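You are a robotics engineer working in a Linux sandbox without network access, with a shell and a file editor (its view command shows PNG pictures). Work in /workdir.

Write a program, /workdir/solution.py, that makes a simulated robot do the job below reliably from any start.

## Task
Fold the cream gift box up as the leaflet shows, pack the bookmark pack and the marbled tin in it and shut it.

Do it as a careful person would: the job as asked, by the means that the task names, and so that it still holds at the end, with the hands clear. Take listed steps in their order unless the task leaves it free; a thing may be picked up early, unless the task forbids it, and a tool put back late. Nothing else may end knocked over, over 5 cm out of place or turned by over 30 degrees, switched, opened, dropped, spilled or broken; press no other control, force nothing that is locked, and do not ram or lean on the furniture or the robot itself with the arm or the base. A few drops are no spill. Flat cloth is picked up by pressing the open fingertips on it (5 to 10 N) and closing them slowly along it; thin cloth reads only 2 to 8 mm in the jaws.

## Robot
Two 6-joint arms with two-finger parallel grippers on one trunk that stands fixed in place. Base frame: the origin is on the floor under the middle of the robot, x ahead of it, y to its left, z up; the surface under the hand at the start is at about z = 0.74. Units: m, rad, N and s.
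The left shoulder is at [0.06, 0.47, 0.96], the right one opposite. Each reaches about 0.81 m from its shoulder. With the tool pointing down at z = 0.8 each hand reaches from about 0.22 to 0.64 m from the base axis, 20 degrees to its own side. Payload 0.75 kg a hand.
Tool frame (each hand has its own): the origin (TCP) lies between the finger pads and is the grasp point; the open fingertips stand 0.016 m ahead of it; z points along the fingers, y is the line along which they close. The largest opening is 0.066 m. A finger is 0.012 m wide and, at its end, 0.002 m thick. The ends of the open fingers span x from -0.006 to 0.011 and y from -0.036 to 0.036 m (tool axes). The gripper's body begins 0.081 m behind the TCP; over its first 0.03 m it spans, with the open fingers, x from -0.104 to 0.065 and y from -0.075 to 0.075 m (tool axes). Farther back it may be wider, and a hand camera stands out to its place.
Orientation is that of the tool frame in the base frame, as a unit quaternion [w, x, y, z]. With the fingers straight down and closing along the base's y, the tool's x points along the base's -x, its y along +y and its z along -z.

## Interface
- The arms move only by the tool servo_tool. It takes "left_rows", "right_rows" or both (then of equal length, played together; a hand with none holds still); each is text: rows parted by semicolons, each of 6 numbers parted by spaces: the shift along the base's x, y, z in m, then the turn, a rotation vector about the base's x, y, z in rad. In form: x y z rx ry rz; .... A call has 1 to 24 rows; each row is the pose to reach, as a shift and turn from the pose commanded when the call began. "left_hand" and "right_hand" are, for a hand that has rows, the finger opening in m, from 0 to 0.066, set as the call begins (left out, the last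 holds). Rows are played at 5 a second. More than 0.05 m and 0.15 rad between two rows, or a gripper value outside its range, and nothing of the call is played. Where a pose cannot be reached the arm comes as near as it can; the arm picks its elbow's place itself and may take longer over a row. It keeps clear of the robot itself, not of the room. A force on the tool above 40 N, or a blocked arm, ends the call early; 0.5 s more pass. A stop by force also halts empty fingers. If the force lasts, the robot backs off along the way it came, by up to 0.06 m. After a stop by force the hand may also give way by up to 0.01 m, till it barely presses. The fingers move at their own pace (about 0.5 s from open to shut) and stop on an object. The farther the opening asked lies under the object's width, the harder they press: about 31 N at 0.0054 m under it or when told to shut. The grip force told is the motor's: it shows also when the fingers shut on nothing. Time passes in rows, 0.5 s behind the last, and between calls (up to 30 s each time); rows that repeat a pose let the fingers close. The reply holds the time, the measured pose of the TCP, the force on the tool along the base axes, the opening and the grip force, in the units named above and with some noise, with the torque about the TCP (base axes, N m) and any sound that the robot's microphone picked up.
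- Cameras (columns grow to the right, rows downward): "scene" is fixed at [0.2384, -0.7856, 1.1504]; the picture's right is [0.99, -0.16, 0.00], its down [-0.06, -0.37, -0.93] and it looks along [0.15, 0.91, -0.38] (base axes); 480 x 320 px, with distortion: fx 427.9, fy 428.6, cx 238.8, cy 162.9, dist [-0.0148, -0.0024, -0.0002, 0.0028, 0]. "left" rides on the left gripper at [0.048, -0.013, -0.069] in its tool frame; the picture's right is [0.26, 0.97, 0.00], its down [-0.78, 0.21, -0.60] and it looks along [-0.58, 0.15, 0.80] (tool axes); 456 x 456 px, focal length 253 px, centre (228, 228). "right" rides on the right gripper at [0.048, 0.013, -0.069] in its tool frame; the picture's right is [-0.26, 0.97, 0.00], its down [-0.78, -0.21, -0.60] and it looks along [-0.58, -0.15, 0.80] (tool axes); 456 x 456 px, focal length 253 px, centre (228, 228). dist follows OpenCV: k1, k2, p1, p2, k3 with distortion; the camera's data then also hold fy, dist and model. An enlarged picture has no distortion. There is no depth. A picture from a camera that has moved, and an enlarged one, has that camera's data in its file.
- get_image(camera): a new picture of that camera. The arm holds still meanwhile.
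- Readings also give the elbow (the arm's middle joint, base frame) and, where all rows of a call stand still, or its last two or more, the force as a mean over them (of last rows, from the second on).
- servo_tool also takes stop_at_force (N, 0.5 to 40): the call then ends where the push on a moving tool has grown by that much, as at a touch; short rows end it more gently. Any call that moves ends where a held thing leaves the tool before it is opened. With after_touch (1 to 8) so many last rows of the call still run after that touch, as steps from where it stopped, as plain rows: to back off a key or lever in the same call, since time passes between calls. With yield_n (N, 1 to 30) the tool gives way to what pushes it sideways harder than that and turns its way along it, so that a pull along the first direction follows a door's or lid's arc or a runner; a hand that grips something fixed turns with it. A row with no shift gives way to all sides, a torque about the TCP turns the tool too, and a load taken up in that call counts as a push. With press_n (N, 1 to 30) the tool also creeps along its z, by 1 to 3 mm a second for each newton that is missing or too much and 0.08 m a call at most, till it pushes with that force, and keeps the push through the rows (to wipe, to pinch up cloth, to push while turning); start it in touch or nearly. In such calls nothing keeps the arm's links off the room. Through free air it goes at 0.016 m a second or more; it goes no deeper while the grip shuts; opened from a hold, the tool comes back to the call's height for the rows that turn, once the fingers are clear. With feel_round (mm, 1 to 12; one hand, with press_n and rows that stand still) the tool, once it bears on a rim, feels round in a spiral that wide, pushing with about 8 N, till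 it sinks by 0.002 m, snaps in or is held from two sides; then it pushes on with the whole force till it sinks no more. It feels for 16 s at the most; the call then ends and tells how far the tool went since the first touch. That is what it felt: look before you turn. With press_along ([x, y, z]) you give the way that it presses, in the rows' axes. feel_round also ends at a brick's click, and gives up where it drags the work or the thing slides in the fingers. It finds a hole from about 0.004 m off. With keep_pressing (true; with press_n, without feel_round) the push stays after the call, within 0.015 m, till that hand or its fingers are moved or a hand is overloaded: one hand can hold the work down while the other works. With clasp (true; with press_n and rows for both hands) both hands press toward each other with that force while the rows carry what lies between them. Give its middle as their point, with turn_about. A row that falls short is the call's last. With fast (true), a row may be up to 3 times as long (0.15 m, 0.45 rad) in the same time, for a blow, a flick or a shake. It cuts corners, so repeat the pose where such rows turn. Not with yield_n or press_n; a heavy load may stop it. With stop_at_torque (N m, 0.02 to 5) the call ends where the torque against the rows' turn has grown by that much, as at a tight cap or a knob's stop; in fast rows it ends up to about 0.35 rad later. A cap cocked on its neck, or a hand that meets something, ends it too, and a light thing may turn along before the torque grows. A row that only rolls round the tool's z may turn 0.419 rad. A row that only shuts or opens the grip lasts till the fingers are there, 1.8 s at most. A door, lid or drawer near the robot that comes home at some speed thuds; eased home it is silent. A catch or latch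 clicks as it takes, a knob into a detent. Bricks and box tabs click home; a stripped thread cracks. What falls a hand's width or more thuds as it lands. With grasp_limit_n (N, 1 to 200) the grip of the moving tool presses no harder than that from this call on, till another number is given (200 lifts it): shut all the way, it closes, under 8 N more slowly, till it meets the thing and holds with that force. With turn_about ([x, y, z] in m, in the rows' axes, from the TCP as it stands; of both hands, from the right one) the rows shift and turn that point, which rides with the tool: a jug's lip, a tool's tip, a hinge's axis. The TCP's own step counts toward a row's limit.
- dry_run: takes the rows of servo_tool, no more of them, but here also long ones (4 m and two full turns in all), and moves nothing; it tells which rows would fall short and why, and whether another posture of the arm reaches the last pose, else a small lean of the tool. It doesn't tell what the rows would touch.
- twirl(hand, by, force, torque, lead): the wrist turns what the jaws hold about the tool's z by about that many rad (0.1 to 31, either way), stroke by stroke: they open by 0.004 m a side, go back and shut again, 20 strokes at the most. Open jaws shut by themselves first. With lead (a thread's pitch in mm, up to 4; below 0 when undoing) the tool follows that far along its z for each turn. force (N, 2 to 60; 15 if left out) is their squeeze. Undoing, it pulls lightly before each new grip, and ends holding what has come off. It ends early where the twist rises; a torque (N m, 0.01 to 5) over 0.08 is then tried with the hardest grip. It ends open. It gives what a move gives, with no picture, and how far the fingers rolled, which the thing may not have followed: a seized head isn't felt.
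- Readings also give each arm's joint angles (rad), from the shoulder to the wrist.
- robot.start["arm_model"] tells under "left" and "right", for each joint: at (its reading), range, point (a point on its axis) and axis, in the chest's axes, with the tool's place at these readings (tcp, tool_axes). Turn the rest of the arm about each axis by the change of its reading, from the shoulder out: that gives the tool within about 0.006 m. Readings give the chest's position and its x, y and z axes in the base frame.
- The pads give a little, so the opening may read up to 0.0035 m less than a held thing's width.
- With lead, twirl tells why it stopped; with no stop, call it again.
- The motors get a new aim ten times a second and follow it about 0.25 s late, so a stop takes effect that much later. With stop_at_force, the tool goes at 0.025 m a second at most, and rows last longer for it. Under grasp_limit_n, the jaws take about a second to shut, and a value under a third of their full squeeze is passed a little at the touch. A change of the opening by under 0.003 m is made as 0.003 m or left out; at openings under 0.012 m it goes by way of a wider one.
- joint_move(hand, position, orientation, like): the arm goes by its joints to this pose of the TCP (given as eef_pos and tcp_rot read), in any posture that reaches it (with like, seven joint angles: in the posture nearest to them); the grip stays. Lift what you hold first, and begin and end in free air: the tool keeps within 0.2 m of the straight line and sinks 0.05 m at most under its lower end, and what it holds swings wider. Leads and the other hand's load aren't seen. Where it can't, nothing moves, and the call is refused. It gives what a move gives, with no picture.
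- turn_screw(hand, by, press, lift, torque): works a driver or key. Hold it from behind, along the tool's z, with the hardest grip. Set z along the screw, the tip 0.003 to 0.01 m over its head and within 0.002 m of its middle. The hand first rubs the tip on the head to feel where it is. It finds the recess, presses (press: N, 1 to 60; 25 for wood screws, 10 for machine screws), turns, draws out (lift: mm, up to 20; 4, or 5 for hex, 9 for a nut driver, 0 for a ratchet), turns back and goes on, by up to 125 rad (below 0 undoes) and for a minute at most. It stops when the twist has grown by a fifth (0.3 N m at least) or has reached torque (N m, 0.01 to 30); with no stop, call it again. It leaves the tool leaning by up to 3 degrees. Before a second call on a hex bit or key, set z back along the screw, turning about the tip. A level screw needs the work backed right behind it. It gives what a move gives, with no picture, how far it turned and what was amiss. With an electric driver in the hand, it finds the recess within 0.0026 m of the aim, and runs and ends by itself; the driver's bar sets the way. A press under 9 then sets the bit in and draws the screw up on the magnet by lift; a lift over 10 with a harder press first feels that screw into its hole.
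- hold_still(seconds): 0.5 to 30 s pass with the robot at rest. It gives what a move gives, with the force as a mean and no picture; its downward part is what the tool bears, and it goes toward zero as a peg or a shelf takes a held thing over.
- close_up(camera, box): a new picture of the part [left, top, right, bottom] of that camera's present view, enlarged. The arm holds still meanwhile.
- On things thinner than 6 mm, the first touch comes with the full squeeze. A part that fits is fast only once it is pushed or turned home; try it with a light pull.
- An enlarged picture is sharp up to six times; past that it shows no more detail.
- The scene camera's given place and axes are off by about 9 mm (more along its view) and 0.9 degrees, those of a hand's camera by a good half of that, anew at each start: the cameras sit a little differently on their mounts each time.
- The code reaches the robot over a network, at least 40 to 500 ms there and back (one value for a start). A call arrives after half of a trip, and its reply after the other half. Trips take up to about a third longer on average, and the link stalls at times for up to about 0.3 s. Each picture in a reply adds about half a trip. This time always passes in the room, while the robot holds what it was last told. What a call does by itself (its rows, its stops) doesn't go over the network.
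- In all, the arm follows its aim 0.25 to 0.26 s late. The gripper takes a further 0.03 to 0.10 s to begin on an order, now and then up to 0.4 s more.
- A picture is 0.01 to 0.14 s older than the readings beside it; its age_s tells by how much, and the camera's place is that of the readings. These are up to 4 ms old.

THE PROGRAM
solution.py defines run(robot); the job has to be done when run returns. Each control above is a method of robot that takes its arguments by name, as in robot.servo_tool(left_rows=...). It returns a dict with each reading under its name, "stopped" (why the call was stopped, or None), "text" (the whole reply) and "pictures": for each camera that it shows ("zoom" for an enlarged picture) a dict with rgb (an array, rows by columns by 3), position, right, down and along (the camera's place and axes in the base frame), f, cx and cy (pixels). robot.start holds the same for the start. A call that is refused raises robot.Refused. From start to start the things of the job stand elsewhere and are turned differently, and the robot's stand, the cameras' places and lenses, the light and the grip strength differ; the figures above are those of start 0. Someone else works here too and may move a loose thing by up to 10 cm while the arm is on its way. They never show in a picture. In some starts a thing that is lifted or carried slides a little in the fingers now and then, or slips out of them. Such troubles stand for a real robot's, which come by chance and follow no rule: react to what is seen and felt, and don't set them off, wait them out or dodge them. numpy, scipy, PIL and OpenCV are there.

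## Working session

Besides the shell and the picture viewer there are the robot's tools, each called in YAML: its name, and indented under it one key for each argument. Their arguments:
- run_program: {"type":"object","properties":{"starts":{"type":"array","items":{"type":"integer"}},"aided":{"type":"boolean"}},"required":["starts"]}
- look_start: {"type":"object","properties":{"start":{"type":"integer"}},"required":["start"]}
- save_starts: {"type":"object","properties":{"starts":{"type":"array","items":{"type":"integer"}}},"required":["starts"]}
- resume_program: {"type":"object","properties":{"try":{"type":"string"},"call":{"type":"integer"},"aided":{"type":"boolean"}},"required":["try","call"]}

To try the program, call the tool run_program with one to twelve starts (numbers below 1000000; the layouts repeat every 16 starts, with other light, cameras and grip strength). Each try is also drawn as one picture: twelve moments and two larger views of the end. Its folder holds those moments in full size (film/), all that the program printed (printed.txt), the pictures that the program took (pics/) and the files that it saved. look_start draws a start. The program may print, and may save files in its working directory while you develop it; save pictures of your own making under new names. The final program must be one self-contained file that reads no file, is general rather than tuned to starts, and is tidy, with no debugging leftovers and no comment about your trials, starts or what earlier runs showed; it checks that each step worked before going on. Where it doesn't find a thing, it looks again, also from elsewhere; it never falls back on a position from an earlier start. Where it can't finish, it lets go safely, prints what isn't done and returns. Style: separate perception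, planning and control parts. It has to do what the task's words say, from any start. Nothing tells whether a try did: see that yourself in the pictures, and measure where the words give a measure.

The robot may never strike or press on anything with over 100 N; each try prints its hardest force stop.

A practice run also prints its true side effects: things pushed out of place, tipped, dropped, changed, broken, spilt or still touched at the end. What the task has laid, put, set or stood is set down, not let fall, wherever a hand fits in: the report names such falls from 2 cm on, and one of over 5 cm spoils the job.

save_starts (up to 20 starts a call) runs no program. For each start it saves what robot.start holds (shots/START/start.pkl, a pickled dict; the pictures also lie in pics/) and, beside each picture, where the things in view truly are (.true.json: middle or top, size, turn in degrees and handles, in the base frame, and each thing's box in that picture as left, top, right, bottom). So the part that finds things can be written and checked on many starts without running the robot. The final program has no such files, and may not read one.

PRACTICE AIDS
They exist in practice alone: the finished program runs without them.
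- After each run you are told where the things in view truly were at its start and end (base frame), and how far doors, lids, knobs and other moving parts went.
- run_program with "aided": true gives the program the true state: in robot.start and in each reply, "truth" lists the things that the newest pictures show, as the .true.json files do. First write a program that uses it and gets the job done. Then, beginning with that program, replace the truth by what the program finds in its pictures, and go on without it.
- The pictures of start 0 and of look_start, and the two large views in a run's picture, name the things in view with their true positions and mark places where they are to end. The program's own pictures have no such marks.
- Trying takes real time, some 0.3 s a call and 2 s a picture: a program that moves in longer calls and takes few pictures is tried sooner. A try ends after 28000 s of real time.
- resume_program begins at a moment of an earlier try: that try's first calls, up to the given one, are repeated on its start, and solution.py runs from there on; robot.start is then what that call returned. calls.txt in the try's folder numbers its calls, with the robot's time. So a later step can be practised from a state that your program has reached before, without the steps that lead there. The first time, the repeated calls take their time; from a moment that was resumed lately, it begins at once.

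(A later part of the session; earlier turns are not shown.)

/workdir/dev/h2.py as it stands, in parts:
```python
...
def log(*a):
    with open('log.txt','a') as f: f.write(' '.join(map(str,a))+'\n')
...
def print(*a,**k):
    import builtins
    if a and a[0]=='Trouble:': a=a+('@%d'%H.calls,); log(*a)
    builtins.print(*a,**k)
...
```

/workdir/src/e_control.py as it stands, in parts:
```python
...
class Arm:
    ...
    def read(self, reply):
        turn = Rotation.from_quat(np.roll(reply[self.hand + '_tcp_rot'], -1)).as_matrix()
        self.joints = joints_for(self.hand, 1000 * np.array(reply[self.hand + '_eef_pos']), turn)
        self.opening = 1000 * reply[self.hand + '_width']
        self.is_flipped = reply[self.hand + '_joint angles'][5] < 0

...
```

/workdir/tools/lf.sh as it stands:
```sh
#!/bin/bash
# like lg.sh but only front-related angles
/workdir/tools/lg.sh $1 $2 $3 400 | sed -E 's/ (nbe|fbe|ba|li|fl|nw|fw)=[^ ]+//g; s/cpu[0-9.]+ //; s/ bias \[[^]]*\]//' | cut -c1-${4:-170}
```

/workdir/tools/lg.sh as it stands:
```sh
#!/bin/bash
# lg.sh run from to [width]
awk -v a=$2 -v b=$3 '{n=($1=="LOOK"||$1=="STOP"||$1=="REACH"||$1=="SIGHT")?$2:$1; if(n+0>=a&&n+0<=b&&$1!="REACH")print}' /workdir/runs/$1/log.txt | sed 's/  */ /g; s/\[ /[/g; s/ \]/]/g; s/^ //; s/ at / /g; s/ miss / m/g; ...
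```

run_program:
  starts: [98,99,100,102,104,105,106]
  aided: true

```text
start 98: the program ran to its end; ended at 674 s after 373 calls; force stops 0; side effects: none; picture: runs/079_start98/film.png
truly, at the start (base frame, m): cream gift box middle [0.523, 0.286, 0.741], turned -48.0 degrees; bookmark pack middle [0.488, 0.033, 0.749], turned 137.0 degrees; cream gift box inside top [0.524, 0.287, 0.743], turned -48.0 degrees; marbled tin middle [0.349, 0.045, 0.75], turned -93.0 degrees; cream gift box left front ear middle [0.377, 0.309, 0.741], turned to -0.0 degrees (shut 90.0, open 0.0); cream gift box left side middle [0.445, 0.371, 0.741], turned to 0.0 degrees (shut 90.0, open 0.0); cream gift box left back ear middle [0.512, 0.431, 0.741], turned to 0.0 degrees (shut 90.0, open 0.0); cream gift box front wall middle [0.456, 0.225, 0.741], turned to -0.0 degrees (shut 90.0, open 0.0); cream gift box wall top middle [0.436, 0.207, 0.741], turned to -0.0 degrees (shut 90.0, open 0.0); cream gift box inner wall middle [0.416, 0.189, 0.741], turned to 0.0 degrees (shut 90.0, open 0.0); cream gift box back wall middle [0.589, 0.346, 0.741], turned to -0.0 degrees (shut 90.0, open 0.0); cream gift box left lid wing middle [0.585, 0.483, 0.741], turned to 0.0 degrees (shut 90.0, open 0.0); cream gift box right front ear middle [0.531, 0.138, 0.741], turned to -0.0 degrees (shut 90.0, open 0.0); cream gift box lid middle [0.653, 0.403, 0.741], turned to -0.0 degrees (shut 90.0, open 0.0); cream gift box right side middle [0.6, 0.2, 0.741], turned to 0.0 degrees (shut 90.0, open 0.0); cream gift box right back ear middle [0.666, 0.261, 0.741], turned to 0.0 degrees (shut 90.0, open 0.0)
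truly, at the end (base frame, m): cream gift box middle [0.395, 0.007, 0.742], turned 0.0 degrees; bookmark pack middle [0.414, -0.291, 0.749], turned 95.0 degrees; cream gift box inside top [0.395, 0.009, 0.743], turned 0.0 degrees; marbled tin middle [0.333, -0.361, 0.75], turned -79.0 degrees; cream gift box wall top middle [0.395, -0.057, 0.789], turned to 79.9 degrees (shut 90.0, open 0.0); cream gift box inner wall middle [0.395, -0.053, 0.767], turned to 99.1 degrees (shut 90.0, open 0.0); cream gift box front wall middle [0.395, -0.06, 0.765], turned to 89.5 degrees (shut 90.0, open 0.0); cream gift box right front ear middle [0.458, -0.057, 0.766], turned to 89.6 degrees (shut 90.0, open 0.0); cream gift box left front ear middle [0.332, -0.056, 0.766], turned to 89.6 degrees (shut 90.0, open 0.0); cream gift box lid flap middle [0.396, 0.263, 0.742], turned to 0.1 degrees (shut 90.0, open 0.0); cream gift box right side middle [0.487, 0.007, 0.765], turned to 88.8 degrees (shut 90.0, open 0.0); cream gift box lid middle [0.396, 0.182, 0.742], turned to 0.2 degrees (shut 90.0, open 0.0); cream gift box left side middle [0.303, 0.007, 0.765], turned to 88.8 degrees (shut 90.0, open 0.0); cream gift box right back ear middle [0.461, 0.071, 0.766], turned to 87.3 degrees (shut 90.0, open 0.0); cream gift box left back ear middle [0.33, 0.073, 0.766], turned to 84.8 degrees (shut 90.0, open 0.0); cream gift box back wall middle [0.396, 0.097, 0.742], turned to -0.1 degrees (shut 90.0, open 0.0)
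truly, parts that move: cream gift box left front ear turns from 90 (shut) to 0 (open) degrees: -0 at the start, -27.9 to 153.5 on the way, 89.6 at the end; cream gift box left side turns from 90 (shut) to 0 (open) degrees: 0 at the start, -0.1 to 146.7 on the way, 88.8 at the end; cream gift box left back ear turns from 90 (shut) to 0 (open) degrees: 0 at the start, -27.9 to 161.2 on the way, 84.8 at the end; cream gift box front wall turns from 90 (shut) to 0 (open) degrees: -0 at the start, -0.2 to 90.9 on the way, 89.5 at the end; cream gift box wall top turns from 90 (shut) to 0 (open) degrees: -0 at the start, -0.2 to 98.2 on the way, 79.9 at the end; cream gift box inner wall turns from 90 (shut) to 0 (open) degrees: 0 at the start, -1.3 to 108.8 on the way, 99.1 at the end; cream gift box back wall turns from 90 (shut) to 0 (open) degrees: -0 at the start, -8 to 0.2 on the way, -0.1 at the end; cream gift box left lid wing turns from 90 (shut) to 0 (open) degrees: 0 at the start, 0 to 0.4 on the way, 0.3 at the end
0 things @0-47 t76 [521.8 279.2 -48.1] 
1 room @47-66 t115 [521.8 279.2 -48.1] 
2 ready @66-128 t220 [394.3 134.6   1.2] 
3 up @128-218 t358 [385.5 139.5   1.3] ns=85 nfe=-12 nbe=-12 fs=84 ffe=-10 fbe=-10
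4 wall @218-230 t377 [382.3 145.5   1.1] ri=8 ns=85 nfe=-12 nbe=-12 fs=84 ffe=-10 fbe=-10
5 in @230-263 t443 [383.2 146.8   0.8] ri=8 ns=86 nbe=90 fs=84 ffe=-10 fbe=88
6 in @263-304 t519 [391.7   1.5  -0.2] ri=8 ns=83 nfe=85 nbe=90 fs=85 ffe=82 fbe=87
ROLL 307 [1, 8, 0] [1, 8, -1]
Trouble: INJECTED @323
ROLL 339 [46, 31, 11] [47, 36, 1]
7 wall @304-373 t673 [393.    2.7  -0.2] fr=90 ri=80 in=99 ns=89 nfe=90 nbe=85 fs=89 ffe=90 fbe=87

start 99: the program ran to its end; ended at 909 s after 508 calls; force stops 0; side effects: none; picture: runs/079_start99/film.png
truly, at the start (base frame, m): cream gift box middle [0.452, 0.147, 0.741], turned -165.0 degrees; bookmark pack middle [0.258, -0.233, 0.749], turned -144.0 degrees; cream gift box inside top [0.453, 0.146, 0.743], turned -165.0 degrees; marbled tin middle [0.582, -0.269, 0.75], turned -146.0 degrees; cream gift box right side middle [0.341, 0.117, 0.741], turned to 0.0 degrees (shut 90.0, open 0.0); cream gift box right back ear middle [0.365, 0.03, 0.741], turned to 0.0 degrees (shut 90.0, open 0.0); cream gift box back wall middle [0.476, 0.06, 0.741], turned to -0.0 degrees (shut 90.0, open 0.0); cream gift box right front ear middle [0.317, 0.206, 0.741], turned to -0.0 degrees (shut 90.0, open 0.0); cream gift box front wall middle [0.428, 0.234, 0.741], turned to -0.0 degrees (shut 90.0, open 0.0); cream gift box wall top middle [0.421, 0.26, 0.741], turned to -0.0 degrees (shut 90.0, open 0.0); cream gift box right lid wing middle [0.399, -0.052, 0.741], turned to 0.0 degrees (shut 90.0, open 0.0); cream gift box lid middle [0.499, -0.022, 0.741], turned to -0.0 degrees (shut 90.0, open 0.0); cream gift box left side middle [0.563, 0.178, 0.741], turned to 0.0 degrees (shut 90.0, open 0.0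); cream gift box inner wall middle [0.414, 0.286, 0.741], turned to 0.0 degrees (shut 90.0, open 0.0); cream gift box left back ear middle [0.587, 0.091, 0.741], turned to 0.0 degrees (shut 90.0, open 0.0); cream gift box left front ear middle [0.539, 0.267, 0.741], turned to -0.0 degrees (shut 90.0, open 0.0)
truly, at the end (base frame, m): cream gift box middle [0.388, 0.012, 0.742], turned 2.0 degrees; bookmark pack middle [0.403, -0.287, 0.749], turned -92.0 degrees; cream gift box inside top [0.387, 0.014, 0.743], turned 2.0 degrees; marbled tin middle [0.582, -0.269, 0.75], turned -146.0 degrees; cream gift box wall top middle [0.39, -0.051, 0.789], turned to 80.1 degrees (shut 90.0, open 0.0); cream gift box inner wall middle [0.39, -0.048, 0.767], turned to 98.8 degrees (shut 90.0, open 0.0); cream gift box front wall middle [0.39, -0.055, 0.765], turned to 89.5 degrees (shut 90.0, open 0.0); cream gift box right front ear middle [0.453, -0.049, 0.766], turned to 89.6 degrees (shut 90.0, open 0.0); cream gift box left front ear middle [0.327, -0.054, 0.766], turned to 89.6 degrees (shut 90.0, open 0.0); cream gift box lid flap middle [0.378, 0.268, 0.742], turned to 0.2 degrees (shut 90.0, open 0.0); cream gift box right side middle [0.479, 0.015, 0.765], turned to 88.7 degrees (shut 90.0, open 0.0); cream gift box lid middle [0.381, 0.187, 0.742], turned to 0.2 degrees (shut 90.0, open 0.0); cream gift box left lid wing middle [0.277, 0.186, 0.742], turned to 0.3 degrees (shut 90.0, open 0.0); cream gift box left side middle [0.296, 0.009, 0.765], turned to 88.7 degrees (shut 90.0, open 0.0); cream gift box right back ear middle [0.451, 0.08, 0.766], turned to 85.7 degrees (shut 90.0, open 0.0); cream gift box left back ear middle [0.32, 0.075, 0.766], turned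 to 85.8 degrees (shut 90.0, open 0.0)
truly, parts that move: cream gift box right side turns from 90 (shut) to 0 (open) degrees: 0 at the start, 0 to 144.6 on the way, 88.7 at the end; cream gift box right back ear turns from 90 (shut) to 0 (open) degrees: 0 at the start, -18.3 to 157.1 on the way, 85.7 at the end; cream gift box back wall turns from 90 (shut) to 0 (open) degrees: -0 at the start, -3.1 to 1.5 on the way, -0.1 at the end; cream gift box right front ear turns from 90 (shut) to 0 (open) degrees: -0 at the start, -18 to 149.6 on the way, 89.6 at the end; cream gift box front wall turns from 90 (shut) to 0 (open) degrees: -0 at the start, -1 to 91.3 on the way, 89.5 at the end; cream gift box wall top turns from 90 (shut) to 0 (open) degrees: -0 at the start, -0.2 to 97.6 on the way, 80.1 at the end; cream gift box right lid wing turns from 90 (shut) to 0 (open) degrees: 0 at the start, 0 to 0.6 on the way, 0.5 at the end; cream gift box lid turns from 90 (shut) to 0 (open) degrees: -0 at the start, -0.1 to 2.4 on the way, 0.2 at the end
0 things @0-48 t78 [ 455.1  144.2 -164.9] 
1 room @48-57 t98 [ 455.1  144.2 -164.9] 
2 ready @57-142 t237 [396.7 123.8   0.6] 
3 up @142-283 t441 [377.3 142.    2.3] ns=80 fs=84 ffe=-5 fbe=-5
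4 wall @283-295 t458 [373.8 149.8   1.3] ri=7 ns=80 fs=84 ffe=-5 fbe=-5
5 in @295-331 t528 [373.3 153.1   1.2] ri=7 ns=81 nbe=91 fs=83 ffe=-5 fbe=88
6 in @331-372 t603 [390.5   5.7   1.1] ri=7 ns=81 nfe=83 nbe=90 fs=84 ffe=83 fbe=88
ROLL 375 [1, 8, 0] [0, 7, -1]
Trouble: INJECTED @395
ROLL 411 [46, 40, 29] [47, 44, 3]
Trouble: the tabs have not clicked home @452
ROLL 468 [47, 42, 29] [51, 56, 38]
7 wall @372-508 t909 [388.5  10.2   2. ] fr=90 ri=80 in=99 ns=89 nfe=90 nbe=86 fs=89 ffe=90 fbe=86

start 100: the program ran to its end; ended at 730 s after 363 calls; force stops 0; side effects: none; picture: runs/079_start100/film.png
truly, at the start (base frame, m): cream gift box middle [0.434, 0.026, 0.741], turned -26.0 degrees; bookmark pack middle [0.569, -0.234, 0.749], turned 89.0 degrees; cream gift box inside top [0.435, 0.028, 0.743], turned -26.0 degrees; marbled tin middle [0.411, -0.24, 0.75], turned -14.0 degrees; cream gift box inner wall middle [0.371, -0.103, 0.741], turned to 0.0 degrees (shut 90.0, open 0.0); cream gift box right front ear middle [0.497, -0.107, 0.741], turned to -0.0 degrees (shut 90.0, open 0.0); cream gift box wall top middle [0.383, -0.079, 0.741], turned to -0.0 degrees (shut 90.0, open 0.0); cream gift box left side middle [0.331, 0.077, 0.741], turned to 0.0 degrees (shut 90.0, open 0.0); cream gift box left front ear middle [0.29, -0.006, 0.741], turned to -0.0 degrees (shut 90.0, open 0.0); cream gift box front wall middle [0.395, -0.055, 0.741], turned to -0.0 degrees (shut 90.0, open 0.0); cream gift box left back ear middle [0.37, 0.157, 0.741], turned to 0.0 degrees (shut 90.0, open 0.0); cream gift box back wall middle [0.474, 0.107, 0.741], turned to -0.0 degrees (shut 90.0, open 0.0); cream gift box right side middle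 [0.538, -0.024, 0.741], turned to 0.0 degrees (shut 90.0, open 0.0); cream gift box left lid wing middle [0.418, 0.232, 0.741], turned to 0.0 degrees (shut 90.0, open 0.0); cream gift box lid middle [0.511, 0.184, 0.741], turned to -0.0 degrees (shut 90.0, open 0.0); cream gift box right back ear middle [0.577, 0.056, 0.741], turned to 0.0 degrees (shut 90.0, open 0.0)
truly, at the end (base frame, m): cream gift box middle [0.386, 0.005, 0.742], turned -5.0 degrees; bookmark pack middle [0.569, -0.234, 0.749], turned 89.0 degrees; cream gift box inside top [0.386, 0.007, 0.743], turned -5.0 degrees; marbled tin middle [0.411, -0.24, 0.75], turned -14.0 degrees; cream gift box wall top middle [0.38, -0.058, 0.789], turned to 79.6 degrees (shut 90.0, open 0.0); cream gift box inner wall middle [0.38, -0.054, 0.767], turned to 99.3 degrees (shut 90.0, open 0.0); cream gift box front wall middle [0.379, -0.061, 0.765], turned to 89.5 degrees (shut 90.0, open 0.0); cream gift box right front ear middle [0.442, -0.064, 0.766], turned to 89.6 degrees (shut 90.0, open 0.0); cream gift box left front ear middle [0.317, -0.052, 0.765], turned to 89.6 degrees (shut 90.0, open 0.0); cream gift box lid flap middle [0.409, 0.26, 0.742], turned to 0.2 degrees (shut 90.0, open 0.0); cream gift box left lid wing middle [0.298, 0.193, 0.742], turned to 0.3 degrees (shut 90.0, open 0.0); cream gift box right side middle [0.477, -0.003, 0.765], turned to 88.9 degrees (shut 90.0, open 0.0); cream gift box left side middle [0.294, 0.014, 0.765], turned to 89.3 degrees (shut 90.0, open 0.0); cream gift box lid middle [0.402, 0.18, 0.742], turned to 0.1 degrees (shut 90.0, open 0.0); cream gift box right back ear middle [0.457, 0.063, 0.766], turned to 88.9 degrees (shut 90.0, open 0.0); cream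 gift box left back ear middle [0.326, 0.075, 0.765], turned to 89.0 degrees (shut 90.0, open 0.0)
truly, parts that move: cream gift box inner wall turns from 90 (shut) to 0 (open) degrees: 0 at the start, -1.2 to 108.8 on the way, 99.3 at the end; cream gift box right front ear turns from 90 (shut) to 0 (open) degrees: -0 at the start, -16.4 to 149.8 on the way, 89.6 at the end; cream gift box wall top turns from 90 (shut) to 0 (open) degrees: -0 at the start, -0.2 to 98.7 on the way, 79.6 at the end; cream gift box left side turns from 90 (shut) to 0 (open) degrees: 0 at the start, 0 to 146.5 on the way, 89.3 at the end; cream gift box left front ear turns from 90 (shut) to 0 (open) degrees: -0 at the start, -27.9 to 153.6 on the way, 89.6 at the end; cream gift box front wall turns from 90 (shut) to 0 (open) degrees: -0 at the start, -0.2 to 90.7 on the way, 89.5 at the end; cream gift box left back ear turns from 90 (shut) to 0 (open) degrees: 0 at the start, -27.9 to 161.6 on the way, 89 at the end; cream gift box back wall turns from 90 (shut) to 0 (open) degrees: -0 at the start, -9.1 to 0.2 on the way, -0.1 at the end
0 things @0-47 t85 [434.6  20.7 -26.8] 
1 room @47-47 t85 [434.6  20.7 -26.8] 
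2 ready @47-93 t176 [392.6 129.   -2.9] 
3 up @93-190 t344 [399.4 130.7  -3.2] ns=85 nfe=-13 nbe=-13 fs=83 ffe=-4 fbe=-4
4 wall @190-202 t365 [396.7 136.4  -2.9] ri=8 ns=85 nfe=-13 nbe=-13 fs=83 ffe=-4 fbe=-4
5 in @202-235 t438 [396.8 138.7  -3. ] ri=8 ns=85 nbe=92 fs=83 ffe=-4 fbe=90
6 in @235-284 t537 [383.3   0.6  -5.9] ri=8 ns=85 nfe=83 nbe=91 fs=84 ffe=84 fbe=89
ROLL 287 [4, 9, -1] [0, 8, -1]
Trouble: INJECTED @308
ROLL 324 [48, 46, 12] [50, 52, 2]
7 wall @284-363 t729 [385.7   1.7  -5.9] fr=90 ri=80 in=99 ns=89 nfe=90 nbe=89 fs=89 ffe=90 fbe=89

start 102: the program ran to its end; ended at 1049 s after 369 calls; force stops 0; side effects: keepsake on the floor; picture: runs/079_start102/film.png
truly, at the start (base frame, m): cream gift box middle [0.478, 0.05, 0.741], turned -28.0 degrees; bookmark pack middle [0.583, -0.241, 0.749], turned 134.0 degrees; cream gift box inside top [0.479, 0.051, 0.743], turned -28.0 degrees; marbled tin middle [0.423, -0.223, 0.75], turned -40.0 degrees; cream gift box left side middle [0.376, 0.104, 0.741], turned to 0.0 degrees (shut 90.0, open 0.0); cream gift box left front ear middle [0.333, 0.022, 0.742], turned to 0.0 degrees (shut 90.0, open 0.0); cream gift box left back ear middle [0.419, 0.183, 0.741], turned to 0.0 degrees (shut 90.0, open 0.0); cream gift box front wall middle [0.435, -0.03, 0.742], turned to 0.0 degrees (shut 90.0, open 0.0); cream gift box wall top middle [0.423, -0.054, 0.742], turned to -0.0 degrees (shut 90.0, open 0.0); cream gift box inner wall middle [0.41, -0.077, 0.742], turned to -0.0 degrees (shut 90.0, open 0.0); cream gift box back wall middle [0.52, 0.129, 0.741], turned to 0.0 degrees (shut 90.0, open 0.0); cream gift box left lid wing middle [0.47, 0.256, 0.741], turned to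 0.0 degrees (shut 90.0, open 0.0); cream gift box right front ear middle [0.536, -0.086, 0.741], turned to -0.0 degrees (shut 90.0, open 0.0); cream gift box lid middle [0.56, 0.204, 0.741], turned to 0.0 degrees (shut 90.0, open 0.0); cream gift box right side middle [0.58, -0.005, 0.741], turned to -0.0 degrees (shut 90.0, open 0.0); cream gift box right back ear middle [0.622, 0.075, 0.741], turned to 0.0 degrees (shut 90.0, open 0.0)
truly, at the end (base frame, m): cream gift box middle [-0.066, -0.34, 0.027], turned -140.0 degrees; bookmark pack middle [0.583, -0.241, 0.749], turned 135.0 degrees; marbled tin middle [0.423, -0.223, 0.75], turned -40.0 degrees
truly, parts that move: cream gift box left side turns from 90 (shut) to 0 (open) degrees: 0 at the start, 0 to 148.5 on the way, 83.1 at the end; cream gift box left front ear turns from 90 (shut) to 0 (open) degrees: 0 at the start, -32.9 to 153.1 on the way, 82.8 at the end; cream gift box left back ear turns from 90 (shut) to 0 (open) degrees: 0 at the start, -32.8 to 161.6 on the way, 78.3 at the end; cream gift box front wall turns from 90 (shut) to 0 (open) degrees: 0 at the start, -2.3 to 44.6 on the way, 40.6 at the end; cream gift box wall top turns from 90 (shut) to 0 (open) degrees: -0 at the start, -0.1 to 39.2 on the way, 31.8 at the end; cream gift box inner wall turns from 90 (shut) to 0 (open) degrees: -0 at the start, -1.4 to 14.7 on the way, 8.8 at the end; cream gift box back wall turns from 90 (shut) to 0 (open) degrees: 0 at the start, -0.8 to 25.1 on the way, 16.1 at the end; cream gift box left lid wing turns from 90 (shut) to 0 (open) degrees: 0 at the start, 0 to 0.5 on the way, 0.5 at the end
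0 things @0-48 t74 [482.   47.8 -28.4] 
1 room @48-48 t74 [482.   47.8 -28.4] 
2 ready @48-103 t160 [388.6 131.7  -2.6] 
3 up @103-199 t299 [388.7 143.7  -3.1] ns=83 nfe=-13 nbe=-13 fs=82
4 wall @199-214 t318 [388.1 144.5  -3.3] ri=8 ns=83 nfe=-13 nbe=-13 fs=82
5 in @214-248 t381 [385.9 146.3  -2.8] ri=8 ns=84 nbe=90 fs=82 fbe=89
6 in @248-291 t454 [386.2   0.9  -3.7] ri=9 ns=84 nfe=83 nbe=90 fs=82 ffe=82 fbe=88
ROLL 294 [0, 8, 0] [0, 9, -1]
Trouble: INJECTED @305
Trouble: the box cannot be made out @327
Trouble: the box cannot be made out @341
Trouble: the box cannot be made out @367
FAILED 7 lock the front wall @ 369

start 104: the program ran to its end; ended at 705 s after 377 calls; force stops 1, the hardest at 40 N; side effects: none; picture: runs/079_start104/film.png
truly, at the start (base frame, m): cream gift box middle [0.39, -0.01, 0.741], turned -25.0 degrees; bookmark pack middle [0.311, -0.255, 0.749], turned 165.0 degrees; cream gift box inside top [0.391, -0.008, 0.743], turned -25.0 degrees; marbled tin middle [0.498, -0.228, 0.75], turned -101.0 degrees; cream gift box left back ear middle [0.324, 0.12, 0.741], turned to 0.0 degrees (shut 90.0, open 0.0); cream gift box left side middle [0.286, 0.039, 0.741], turned to 0.0 degrees (shut 90.0, open 0.0); cream gift box back wall middle [0.428, 0.072, 0.741], turned to -0.0 degrees (shut 90.0, open 0.0); cream gift box left lid wing middle [0.371, 0.196, 0.741], turned to 0.0 degrees (shut 90.0, open 0.0); cream gift box lid middle [0.464, 0.149, 0.741], turned to -0.0 degrees (shut 90.0, open 0.0); cream gift box left front ear middle [0.247, -0.045, 0.741], turned to -0.0 degrees (shut 90.0, open 0.0); cream gift box front wall middle [0.352, -0.092, 0.741], turned to -0.0 degrees (shut 90.0, open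 0.0); cream gift box right back ear middle [0.532, 0.023, 0.741], turned to 0.0 degrees (shut 90.0, open 0.0); cream gift box wall top middle [0.34, -0.116, 0.741], turned to -0.0 degrees (shut 90.0, open 0.0); cream gift box lid flap middle [0.498, 0.222, 0.741], turned to 0.0 degrees (shut 90.0, open 0.0); cream gift box right side middle [0.494, -0.058, 0.741], turned to 0.0 degrees (shut 90.0, open 0.0); cream gift box inner wall middle [0.329, -0.14, 0.741], turned to 0.0 degrees (shut 90.0, open 0.0)
truly, at the end (base frame, m): cream gift box middle [0.388, 0.004, 0.742], turned 0.0 degrees; bookmark pack middle [0.311, -0.255, 0.749], turned 165.0 degrees; cream gift box inside top [0.388, 0.006, 0.743], turned 0.0 degrees; marbled tin middle [0.498, -0.228, 0.75], turned -101.0 degrees; cream gift box wall top middle [0.387, -0.06, 0.789], turned to 79.1 degrees (shut 90.0, open 0.0); cream gift box inner wall middle [0.387, -0.056, 0.767], turned to 99.9 degrees (shut 90.0, open 0.0); cream gift box front wall middle [0.387, -0.063, 0.765], turned to 89.5 degrees (shut 90.0, open 0.0); cream gift box right front ear middle [0.45, -0.06, 0.766], turned to 89.6 degrees (shut 90.0, open 0.0); cream gift box left front ear middle [0.325, -0.059, 0.766], turned to 89.6 degrees (shut 90.0, open 0.0); cream gift box lid flap middle [0.388, 0.26, 0.742], turned to 0.2 degrees (shut 90.0, open 0.0); cream gift box right side middle [0.48, 0.004, 0.765], turned to 88.8 degrees (shut 90.0, open 0.0); cream gift box left lid wing middle [0.284, 0.182, 0.742], turned to 0.2 degrees (shut 90.0, open 0.0); cream gift box lid middle [0.388, 0.179, 0.742], turned to 0.1 degrees (shut 90.0, open 0.0); cream gift box left side middle [0.296, 0.004, 0.765], turned to 88.8 degrees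 (shut 90.0, open 0.0); cream gift box right back ear middle [0.453, 0.069, 0.766], turned to 85.7 degrees (shut 90.0, open 0.0); cream gift box left back ear middle [0.322, 0.069, 0.766], turned to 86.1 degrees (shut 90.0, open 0.0)
truly, parts that move: cream gift box left back ear turns from 90 (shut) to 0 (open) degrees: 0 at the start, -18 to 161.8 on the way, 86.1 at the end; cream gift box left side turns from 90 (shut) to 0 (open) degrees: 0 at the start, 0 to 142.6 on the way, 88.8 at the end; cream gift box back wall turns from 90 (shut) to 0 (open) degrees: -0 at the start, -7.4 to 0.2 on the way, -0.1 at the end; cream gift box left lid wing turns from 90 (shut) to 0 (open) degrees: 0 at the start, 0 to 0.2 on the way, 0.2 at the end; cream gift box lid turns from 90 (shut) to 0 (open) degrees: -0 at the start, -0.2 to 5.5 on the way, 0.1 at the end; cream gift box left front ear turns from 90 (shut) to 0 (open) degrees: -0 at the start, -18.1 to 154.1 on the way, 89.6 at the end; cream gift box front wall turns from 90 (shut) to 0 (open) degrees: -0 at the start, -0.2 to 94 on the way, 89.5 at the end; cream gift box right back ear turns from 90 (shut) to 0 (open) degrees: 0 at the start, -18.6 to 158.5 on the way, 85.7 at the end
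0 things @0-47 t76 [391.   -5.1 -24.9] 
1 room @47-47 t76 [391.   -5.1 -24.9] 
2 ready @47-84 t144 [396.1 130.7  -1.9] 
3 up @84-178 t286 [393.4 135.   -0.3] ns=82 nbe=-6 fs=84 ffe=-6 fbe=-6
4 wall @178-190 t304 [390.8 141.   -0.6] ri=7 ns=82 nfe=-6 nbe=-6 fs=84 ffe=-6 fbe=-6
5 in @190-223 t368 [388.  144.5  -0.5] ri=8 ns=82 nbe=90 fs=83 ffe=-6 fbe=88
6 in @223-267 t446 [390.6   6.    0.1] ri=8 ns=84 nfe=84 nbe=90 fs=84 ffe=82 fbe=88
ROLL 270 [1, 8, 0] [0, 8, -1]
Trouble: INJECTED @286
ROLL 302 [46, 43, 31] [48, 31, 1]
STOP 319 row 3 (right hand):  40 N (the readings are from after the stop); 
Trouble: stopped in row 3 (right hand): the force on the tool passed its limit at 40 N (the readings are from after the stop); the commanded pose is now the measured one @319
ROLL 335 [47, 42, 30] [53, 34, 8]
7 wall @267-377 t704 [389.5  10.1   0.4] fr=90 ri=79 in=100 ns=89 nfe=90 nbe=86 fs=89 ffe=90 fbe=86

start 105: the program ran to its end; ended at 614 s after 358 calls; force stops 0; side effects: none; picture: runs/079_start105/film.png
truly, at the start (base frame, m): cream gift box middle [0.414, 0.03, 0.741], turned -13.0 degrees; bookmark pack middle [0.54, -0.271, 0.749], turned -121.0 degrees; cream gift box inside top [0.415, 0.032, 0.743], turned -13.0 degrees; marbled tin middle [0.328, -0.308, 0.75], turned -54.0 degrees; cream gift box left side middle [0.302, 0.056, 0.741], turned to 0.0 degrees (shut 90.0, open 0.0); cream gift box left back ear middle [0.323, 0.144, 0.741], turned to 0.0 degrees (shut 90.0, open 0.0); cream gift box back wall middle [0.435, 0.118, 0.741], turned to -0.0 degrees (shut 90.0, open 0.0); cream gift box left front ear middle [0.282, -0.034, 0.741], turned to -0.0 degrees (shut 90.0, open 0.0); cream gift box inner wall middle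 [0.382, -0.11, 0.741], turned to 0.0 degrees (shut 90.0, open 0.0); cream gift box left lid wing middle [0.353, 0.227, 0.741], turned to 0.0 degrees (shut 90.0, open 0.0); cream gift box front wall middle [0.394, -0.058, 0.741], turned to -0.0 degrees (shut 90.0, open 0.0); cream gift box wall top middle [0.388, -0.084, 0.741], turned to -0.0 degrees (shut 90.0, open 0.0); cream gift box lid middle [0.454, 0.201, 0.741], turned to -0.0 degrees (shut 90.0, open 0.0); cream gift box right side middle [0.527, 0.004, 0.741], turned to 0.0 degrees (shut 90.0, open 0.0); cream gift box right back ear middle [0.547, 0.092, 0.741], turned to 0.0 degrees (shut 90.0, open 0.0); cream gift box right front ear middle [0.506, -0.086, 0.741], turned to -0.0 degrees (shut 90.0, open 0.0)
truly, at the end (base frame, m): cream gift box middle [0.383, 0.007, 0.742], turned -1.0 degrees; bookmark pack middle [0.54, -0.271, 0.749], turned -121.0 degrees; cream gift box inside top [0.384, 0.009, 0.743], turned -1.0 degrees; marbled tin middle [0.328, -0.308, 0.75], turned -54.0 degrees; cream gift box wall top middle [0.382, -0.056, 0.789], turned to 80.5 degrees (shut 90.0, open 0.0); cream gift box inner wall middle [0.382, -0.052, 0.767], turned to 98.5 degrees (shut 90.0, open 0.0); cream gift box front wall middle [0.382, -0.059, 0.765], turned to 89.5 degrees (shut 90.0, open 0.0); cream gift box right front ear middle [0.445, -0.057, 0.766], turned to 89.6 degrees (shut 90.0, open 0.0); cream gift box lid flap middle [0.389, 0.263, 0.742], turned to 0.4 degrees (shut 90.0, open 0.0); cream gift box right side middle [0.476, 0.006, 0.765], turned to 88.7 degrees (shut 90.0, open 0.0); cream gift box left lid wing middle [0.283, 0.188, 0.742], turned to 0.5 degrees (shut 90.0, open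 0.0); cream gift box left side middle [0.291, 0.009, 0.765], turned to 88.7 degrees (shut 90.0, open 0.0); cream gift box lid middle [0.387, 0.183, 0.742], turned to 0.2 degrees (shut 90.0, open 0.0); cream gift box right back ear middle [0.45, 0.07, 0.766], turned to 87.5 degrees (shut 90.0, open 0.0); cream gift box left back ear middle [0.319, 0.073, 0.766], turned to 86.7 degrees (shut 90.0, open 0.0); cream gift box right lid wing middle [0.492, 0.183, 0.742], turned to 0.5 degrees (shut 90.0, open 0.0)
truly, parts that move: cream gift box left side turns from 90 (shut) to 0 (open) degrees: 0 at the start, 0 to 146 on the way, 88.7 at the end; cream gift box left back ear turns from 90 (shut) to 0 (open) degrees: 0 at the start, -27.5 to 160.7 on the way, 86.7 at the end; cream gift box back wall turns from 90 (shut) to 0 (open) degrees: -0 at the start, -12.8 to 0.2 on the way, -0.1 at the end; cream gift box left front ear turns from 90 (shut) to 0 (open) degrees: -0 at the start, -27.5 to 153.6 on the way, 89.6 at the end; cream gift box inner wall turns from 90 (shut) to 0 (open) degrees: 0 at the start, -1.2 to 108.9 on the way, 98.5 at the end; cream gift box left lid wing turns from 90 (shut) to 0 (open) degrees: 0 at the start, 0 to 0.5 on the way, 0.5 at the end; cream gift box front wall turns from 90 (shut) to 0 (open) degrees: -0 at the start, -3 to 91 on the way, 89.5 at the end; cream gift box wall top turns from 90 (shut) to 0 (open) degrees: -0 at the start, -0.2 to 97.1 on the way, 80.5 at the end
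0 things @0-47 t73 [410.6  23.  -13.9] 
1 room @47-47 t73 [410.6  23.  -13.9] 
2 ready @47-93 t150 [387.8 118.2 -11.3] 
3 up @93-195 t297 [380.7 127.8 -12.2] ns=84 nfe=-12 nbe=-12 fs=83 ffe=-5 fbe=-5
4 wall @195-207 t314 [377.8 133.7 -12. ] ri=7 ns=84 nfe=-12 nbe=-12 fs=83 ffe=-5 fbe=-5
5 in @207-240 t377 [380.9 134.6 -13.1] ri=8 ns=83 nbe=91 fs=83 ffe=-5 fbe=88
6 in @240-288 t461 [377.6   0.5  -2.9] ri=7 ns=84 nfe=83 nbe=90 fs=83 ffe=84 fbe=88
ROLL 291 [4, 8, -1] [0, 7, 0]
Trouble: INJECTED @311
ROLL 327 [47, 44, 11] [49, 42, 5]
7 wall @288-358 t613 [378.6   2.   -1.8] fr=90 ri=80 in=98 ns=89 nfe=90 nbe=87 fs=89 ffe=90 fbe=88

start 106: the program ran to its end; ended at 727 s after 424 calls; force stops 0; side effects: none; picture: runs/079_start106/film.png
truly, at the start (base frame, m): cream gift box middle [0.504, 0.131, 0.741], turned 164.0 degrees; bookmark pack middle [0.597, -0.312, 0.749], turned -127.0 degrees; cream gift box inside top [0.504, 0.129, 0.743], turned 164.0 degrees; marbled tin middle [0.619, -0.211, 0.75], turned 50.0 degrees; cream gift box lid flap middle [0.433, -0.115, 0.741], turned to 0.0 degrees (shut 90.0, open 0.0); cream gift box right lid wing middle [0.354, -0.011, 0.741], turned to 0.0 degrees (shut 90.0, open 0.0); cream gift box lid middle [0.456, -0.037, 0.741], turned to -0.0 degrees (shut 90.0, open 0.0); cream gift box right back ear middle [0.369, 0.077, 0.741], turned to 0.0 degrees (shut 90.0, open 0.0); cream gift box right side middle [0.394, 0.163, 0.741], turned to 0.0 degrees (shut 90.0, open 0.0); cream gift box left lid wing middle [0.555, -0.069, 0.741], turned to 0.0 degrees (shut 90.0, open 0.0); cream gift box right front ear middle [0.42, 0.252, 0.741], turned to -0.0 degrees (shut 90.0, open 0.0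); cream gift box back wall middle [0.479, 0.044, 0.741], turned to -0.0 degrees (shut 90.0, open 0.0); cream gift box front wall middle [0.53, 0.218, 0.741], turned to -0.0 degrees (shut 90.0, open 0.0); cream gift box left back ear middle [0.59, 0.013, 0.741], turned to 0.0 degrees (shut 90.0, open 0.0); cream gift box wall top middle [0.537, 0.244, 0.741], turned to -0.0 degrees (shut 90.0, open 0.0); cream gift box inner wall middle [0.544, 0.269, 0.741], turned to 0.0 degrees (shut 90.0, open 0.0)
truly, at the end (base frame, m): cream gift box middle [0.44, -0.019, 0.742], turned 2.0 degrees; bookmark pack middle [0.597, -0.312, 0.749], turned -127.0 degrees; cream gift box inside top [0.44, -0.017, 0.743], turned 2.0 degrees; marbled tin middle [0.619, -0.211, 0.75], turned 50.0 degrees; cream gift box lid flap middle [0.433, 0.237, 0.742], turned to 0.4 degrees (shut 90.0, open 0.0); cream gift box inner wall middle [0.442, -0.102, 0.805], turned to 10.7 degrees (shut 90.0, open 0.0); cream gift box wall top middle [0.443, -0.114, 0.782], turned to 55.3 degrees (shut 90.0, open 0.0); cream gift box left lid wing middle [0.33, 0.156, 0.742], turned to 0.4 degrees (shut 90.0, open 0.0); cream gift box left front ear middle [0.377, -0.087, 0.767], turned to 84.4 degrees (shut 90.0, open 0.0); cream gift box lid middle [0.435, 0.156, 0.742], turned to 0.0 degrees (shut 90.0, open 0.0); cream gift box front wall middle [0.442, -0.1, 0.76], turned to 51.8 degrees (shut 90.0, open 0.0); cream gift box left back ear middle [0.371, 0.043, 0.767], turned to 87.7 degrees (shut 90.0, open 0.0); cream gift box left side middle [0.347, -0.022, 0.765], turned to 85.4 degrees (shut 90.0, open 0.0); cream gift box right front ear middle [0.506, -0.083, 0.767], turned to 83.7 degrees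 (shut 90.0, open 0.0); cream gift box back wall middle [0.437, 0.071, 0.742], turned to -0.0 degrees (shut 90.0, open 0.0); cream gift box right lid wing middle [0.539, 0.162, 0.742], turned to 0.7 degrees (shut 90.0, open 0.0)
truly, parts that move: cream gift box lid flap turns from 90 (shut) to 0 (open) degrees: 0 at the start, 0 to 0.5 on the way, 0.4 at the end; cream gift box right lid wing turns from 90 (shut) to 0 (open) degrees: 0 at the start, 0 to 0.7 on the way, 0.7 at the end; cream gift box lid turns from 90 (shut) to 0 (open) degrees: -0 at the start, -0.1 to 1 on the way, 0 at the end; cream gift box right back ear turns from 90 (shut) to 0 (open) degrees: 0 at the start, -28.1 to 157.9 on the way, 87.1 at the end; cream gift box right side turns from 90 (shut) to 0 (open) degrees: 0 at the start, 0 to 146.8 on the way, 85.4 at the end; cream gift box left lid wing turns from 90 (shut) to 0 (open) degrees: 0 at the start, 0 to 0.5 on the way, 0.4 at the end; cream gift box right front ear turns from 90 (shut) to 0 (open) degrees: -0 at the start, -28.2 to 147.4 on the way, 83.7 at the end; cream gift box back wall turns from 90 (shut) to 0 (open) degrees: -0 at the start, -0.8 to 0.2 on the way, -0 at the end
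0 things @0-47 t72 [498.  129.3 163.7] 
1 room @47-47 t72 [498.  129.3 163.7] 
2 ready @47-133 t209 [434.  163.2   1.8] 
3 up @133-223 t333 [427.5 170.3   0.8] ns=84 nfe=-12 nbe=-12 fs=85 ffe=-13 fbe=-13
4 wall @223-235 t350 [426.  173.6   0.8] ri=6 ns=84 nfe=-12 nbe=-12 fs=85 ffe=-13 fbe=-13
5 in @235-275 t423 [431.2  46.3   0.9] ri=7 ns=85 nbe=90 fs=85 ffe=-13 fbe=88
6 in @275-316 t494 [427.1 -28.2   0.4] ri=7 ns=85 nfe=84 nbe=90 fs=83 ffe=82 fbe=87
ROLL 319 [2, 8, 0] [1, 7, -1]
Trouble: INJECTED @340
ROLL 356 [46, 42, 30] [46, 48, 10]
Trouble: the front wall is not between the fingers @375
REACH 377 right  1 (row 1: the arm can't take that pose from this posture; short by 
Trouble: the right hand does not reach its aim @377
ROLL 393 [54, 46, 13] [52, 53, 11]
Trouble: the front wall is not between the fingers @412
REACH 414 right  1 (row 1: the arm can't take that pose from this posture; short by 
Trouble: the right hand does not reach its aim @414
FAILED 7 lock the front wall @ 424  fr=52 ri=55 in=11 ns=85 nfe=84 nbe=88 ffe=84
```

```bash
cd /workdir; tools/lf.sh 079_start102 302 316 120; echo; tools/lf.sh 079_start106 364 379 130; grep -h "REACH 377" runs/079_start106/log.txt | cut -c1-250
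```

```text
302 t481 L n4 [-0.3 3.9 6.3] m[-0.3 -1.1 1.3] w29.9 F[-3. 5. 19.] g0 | ri=9 ns=84 nfe=83 fs=82 ffe=82
303 t484 R n9 [-1.5 -152. 30.1] m[-1.5 -0.5 -0.9] w0.0 F[-3. -10. -3.] g23 | fr=2 ri=28 in=12 ns=84 nfe=83 fs=82 ffe=82
304 t485 R n6 [-1.1 -119.9 67.] m[-1.1 -2.5 -2.1] w0.0 F[-2. -5. -4.] g24 | fr=27 ri=39 in=13 ns=84 nfe=83 fs=82 ffe=82
305 t486 R n1 [-1.1 -111. 72.2] m[-1.1 1.1 0.7] w12.7 F[-4. -4. -3.] g0 | fr=39 ri=39 in=11 ns=84 nfe=83 fs=82 ffe=82
306 t487 R n1 [-0.9 -113.3 75.] m[-0.9 -1.2 -4.9] w12.7 F[6. 5. -9.] g0 | fr=45 ri=30 in=7 ns=84 nfe=83 fs=82 ffe=82
307 t489 R n6 [-8. -135.9 101.1] m[-8. 5.2 -13.3] w26.5 F[12. 16. -21.] g0 | fr=39 ri=18 in=4 ns=84 nfe=83 fs=82 ffe=82
308 t490 R n2 [-10. -138.2 120.2] m[-10. 2.8 -19.8] w26.3 F[5. 13. -28.] g0 | fr=35 ri=15 in=3 ns=84 nfe=83 fs=82 ffe=82
309 t491 L n1 [-4. -10.5 25.2] m[-4. -15.5 16.2] w30.1 F[5. -8. 4.] g0 | fr=31 ri=18 in=2 ns=84 nfe=83 fs=82 ffe=82
310 t493 L n6 [-1. 31.1 40.8] m[-1. -1.6 -3.7] w44.2 F[8. -7. -7.] g0 | fr=29 ri=21 in=3 ns=84 nfe=83 fs=82 ffe=82
311 t494 L n4 [-1.1 32.7 136.5] m[-1.1 -0. -3.5] w44.2 F[-0. -1. -6.] g0 | fr=29 ri=21 in=3 ns=84 nfe=83 fs=82 ffe=82
312 t496 L n8 [-73.1 260.3 218.3] m[1.1 -3.4 -3.7] w66.0 F[7. -5. -0.] g0 | fr=29 ri=21 in=3 ns=84 nfe=83 fs=82 ffe=82
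313 t498 L n3 [-73.6 262.2 198.9] m[0.7 -1.5 -1.1] w66.0 F[1. -2. 4.] g0 | fr=29 ri=21 in=3 ns=84 nfe=83 fs=82 ffe=82
314 t499 R n5 [-36.5 -272.4 222.1] m[-0.8 2.6 0.1] w65.8 F[0. 0. -6.] g0 | fr=40 ri=32 in=9 ns=84 nfe=83 fs=82 ffe=82
315 t501 R n3 [-36.5 -273.4 198.8] m[-0.8 1.5 -1.2] w65.8 F[1. 0. 4.] g0 | fr=42 ri=33 in=9 ns=84 nfe=83 fs=82 ffe=82
316 t503 R n7 [-2.3 -80. 229.4] m[-3.3 3.7 -2.1] w65.8 F[-6. -7. -1.] g0 | fr=40 ri=32 in=9 ns=84 nfe=83 fs=82 ffe=82

364 t607 L n4 [-1.7 3. 5.4] m[-1.7 -2. 0.4] w30.0 F[4. -5. 14.] g0 | fr=46 ri=48 in=10 ns=86 nfe=84 fs=85 ffe=82
365 t608 R n3 [-1.8 -173.1 46.8] m[-1.8 -0.7 -0.3] w66.1 F[1. -0. 4.] g0 | fr=46 ri=48 in=10 ns=86 nfe=84 fs=85 ffe=82
366 t611 R n9 [0.2 -64.9 48.6] m[0.2 2.5 1.5] w65.7 F[-6. -6. 4.] g0 | fr=79 ri=59 in=12 ns=85 nfe=88 fs=83 ffe=88
367 t612 R n2 [-0.6 -57. 50.5] m[-0.6 -0.2 -2.5] w55.1 F[0. -0. -6.] g0 | fr=78 ri=68 in=14 ns=85 nfe=88 fs=83 ffe=88
368 t612 R n2 [2.6 -53.6 60.2] m[2.6 -0.3 11.4] w44.1 F[-8. -6. 3.] g0 | fr=81 ri=63 in=13 ns=85 nfe=88 fs=83 ffe=88
369 t614 L n5 [1.5 100.1 72.2] m[1.5 0.1 -0.8] w29.6 F[9. -6. -6.] g0 | fr=78 ri=65 in=13 ns=85 nfe=88 fs=83 ffe=88
370 t615 L n2 [-0.2 104.8 20.2] m[-0.2 -1.2 3.2] w59.7 F[-3. 2. 4.] g0 | fr=78 ri=65 in=13 ns=85 nfe=88 fs=83 ffe=88
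371 t616 L n4 [0.4 106.2 4.4] m[0.4 0.2 -0.6] w59.7 F[-5. 3. 17.] g0 | fr=78 ri=65 in=13 nfe=88 fs=83 ffe=88
372 t617 R n2 [2.9 -47.7 55.3] m[2.9 5.1 13.3] w44.1 F[-7. -7. 12.] g0 | fr=83 ri=71 in=14 ns=85 nfe=88 fs=84 ffe=93
373 t619 R n3 [3.1 -49.2 50.5] m[3.1 3.2 14.9] w39.1 F[-7. -7. 17.] g0 | fr=83 ri=81 in=16 ns=87 nfe=89 fs=87 ffe=91
374 t620 R n2 [3.3 -48.9 50.1] m[3.3 7.1 28.5] w27.4 F[-7. -7. 24.] g1 | fr=90 ri=79 in=13 ns=88 nfe=95 fs=88 ffe=95
375 t622 R n7 [7.4 -56.1 48.6] m[7.4 7.1 29.4] w0.0 F[7. 8. 27.] g21 | fr=91 ri=97 in=8 ns=91 nfe=95 fs=91 ffe=95
376 t622 R n1 [7.4 -56.1 48.6] m[7.4 7.1 25.] w0.0 F[-7. -9. 22.] g22 | fr=91 ri=97 in=8 ns=91 nfe=94 fs=91 ffe=94
377 t624 R n6 [8. -57. 51.2] m[8. 3.9 -17.3] w13.7 F[6. 6. 3.] g0 | fr=90 ri=78 in=12 ns=89 nfe=90 fs=89 ffe=90 right OOR: row 1 (
378 t625 R n1 [7.9 -56.9 48.3] m[-0.1 0.1 -7.] w13.7 F[6. 5. 10.] g0 | fr=90 ri=89 in=14 ns=89 nfe=90 fs=89 ffe=90
379 t628 R n6 [-0.4 -64.8 71.4] m[-6.7 -8.8 -28.9] w27.7 F[1. 1. -5.] g0 | fr=70 ri=63 in=12 ns=86 nfe=87 ffe=87
REACH 377 right  1 (row 1: the arm can't take that pose from this posture; short by 
```

```bash
cd /workdir; cat > tmp/sc1.py <<'E'
import re,glob
for d in sorted(glob.glob('runs/07[589]_start*')+glob.glob('runs/077_start*')):
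    L=open(d+'/log.txt').read().split('\n')
    i0=[i for i,l in enumerate(L) if l.startswith('== STEP 7')]
    if not i0: continue
    out=[]
    for l in L[i0[0]:]:
        m=re.match(r'\s*(\d+) t\d+ R n(\d+) at \[([^\]]*)\] miss \[([^\]]*)\] w([\d.]+) F\[([^\]]*)\] g(\d+) \|(.*)',l)
        if m and (out or (int(m[2])>=8 and float(m[5])<1 and float(m[3].split()[2])<40)):
            a=dict(x.split('=') for x in m[8].split() if '=' in x)
            out.append('%3s/%2s/%2s'%(a.get('fr',0),a.get('ri',0),a.get('in',0)))
            if len(out)==8: break
        if 'Trouble' in l: break
    print(d[5:].replace('start',''),' '.join(out))
E
python3 tmp/sc1.py
```

```text
075_51   3/24/11  30/37/12  44/30/ 8  54/29/ 7  62/29/ 7  81/29/ 7  91/33/ 9  87/67/13
075_61   5/23/11  32/32/14  40/32/13  51/32/12  61/28/10  83/27/ 9  91/31/11  89/62/17
075_69   5/24/11  35/30/11  44/30/11  51/32/11  63/26/ 8  86/23/ 6  91/32/11  87/67/14
075_85   4/26/12  33/32/14  39/38/12  48/38/10  58/34/ 9  81/31/ 8  91/35/ 9  84/74/13
075_89   3/23/12  37/27/10  48/25/ 8  56/24/ 8  65/23/ 7  86/21/ 6  91/31/11  87/66/13
075_90   5/23/10  29/35/14  40/35/11  48/35/10  59/32/ 9  83/28/ 7  91/34/10  86/68/13
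077_100   5/24/11  33/32/13  44/31/10  53/32/10  62/26/ 7  84/24/ 7  91/32/10  88/64/12
077_101   4/26/11  31/34/13  41/37/11  49/37/11  60/31/ 8  82/29/ 7  91/34/ 9  85/69/14
077_102   5/24/10  25/38/16  36/39/15
077_103   6/24/11  31/35/15  38/38/13  47/37/12  58/32/10  82/29/ 9  91/33/10
077_104   5/23/10  30/34/16  38/34/14  48/33/12  60/29/11  82/27/10  91/32/12  87/59/19
077_105   3/27/12  36/31/10  44/30/ 9  54/29/ 8  65/26/ 8  86/24/ 7  91/32/11  85/70/14
077_106   5/22/10  29/34/14  40/33/12  48/34/12  59/30/10  83/27/ 9  91/32/11  86/65/16
077_107   5/24/11  34/31/12  45/28/ 9  54/29/ 9  65/25/ 8  86/23/ 7  91/34/12  87/67/13
077_96   4/25/12  35/29/10  47/26/ 9
077_97   4/24/10  29/34/15  41/33/13  50/30/11  64/27/10  85/25/ 8  91/32/12
077_98   3/26/12  30/38/12  38/36/10  49/34/ 9  60/32/ 8  83/29/ 7  91/35/10  83/74/13
077_99   6/22/10  36/26/12  44/26/11  52/30/12  64/24/ 8  86/22/ 7  91/30/11  88/63/14
078_100   6/24/11  39/25/10  49/22/ 8  57/21/ 7  66/20/ 7  87/20/ 6  91/30/12  87/64/14
078_101   5/24/11  31/33/13  41/32/11  52/31/10  64/27/ 8  85/24/ 7  91/33/11  86/67/15
078_102   7/23/ 9  35/28/13  45/29/11
078_104   5/23/10  33/31/13  42/30/11  52/30/10  64/26/ 8  86/23/ 7  92/32/11  90/54/20
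078_105   4/24/11  35/28/12  46/26/10  58/22/ 7  66/22/ 8  87/20/ 7  92/30/12  90/59/16
078_106   6/22/ 9  28/36/13  41/36/11  51/33/ 9  62/30/ 8  84/27/ 7  91/35/10  91/53/21
078_97   5/24/11  32/31/13  43/31/11  53/28/ 9  64/25/ 8  86/23/ 7  91/32/11
078_98   5/25/11  31/36/12  42/34/10  54/31/ 8  63/27/ 7  84/26/ 6  91/32/10  86/71/13
078_99   8/22/ 9  36/26/12  45/25/10  54/27/11  65/21/ 8  86/20/ 7  92/28/11  89/66/13
079_100   5/24/10  33/31/12  46/28/ 9  56/28/ 8  64/24/ 7  84/23/ 6  91/31/10  90/64/12
079_102   2/28/12  27/39/13  39/39/11
079_104   4/24/11  28/38/14  39/37/11  50/34/ 9  61/32/ 8  82/30/ 8  91/34/ 9  87/65/14
079_105   2/28/13  35/30/10  46/28/ 9  57/25/ 7  65/25/ 8  84/24/ 7  91/33/11  88/60/17
079_106   7/21/ 9  33/29/13  45/28/11  54/29/11  62/24/ 8  86/22/ 7  91/30/11  86/68/13
079_98   7/25/10  32/34/14  40/35/11  48/35/10  61/31/ 9  84/27/ 7  91/32/ 9  85/70/14
079_99   5/23/10  34/28/12  44/27/11  54/28/11  64/24/ 8  86/22/ 7  91/31/11  88/66/15
```

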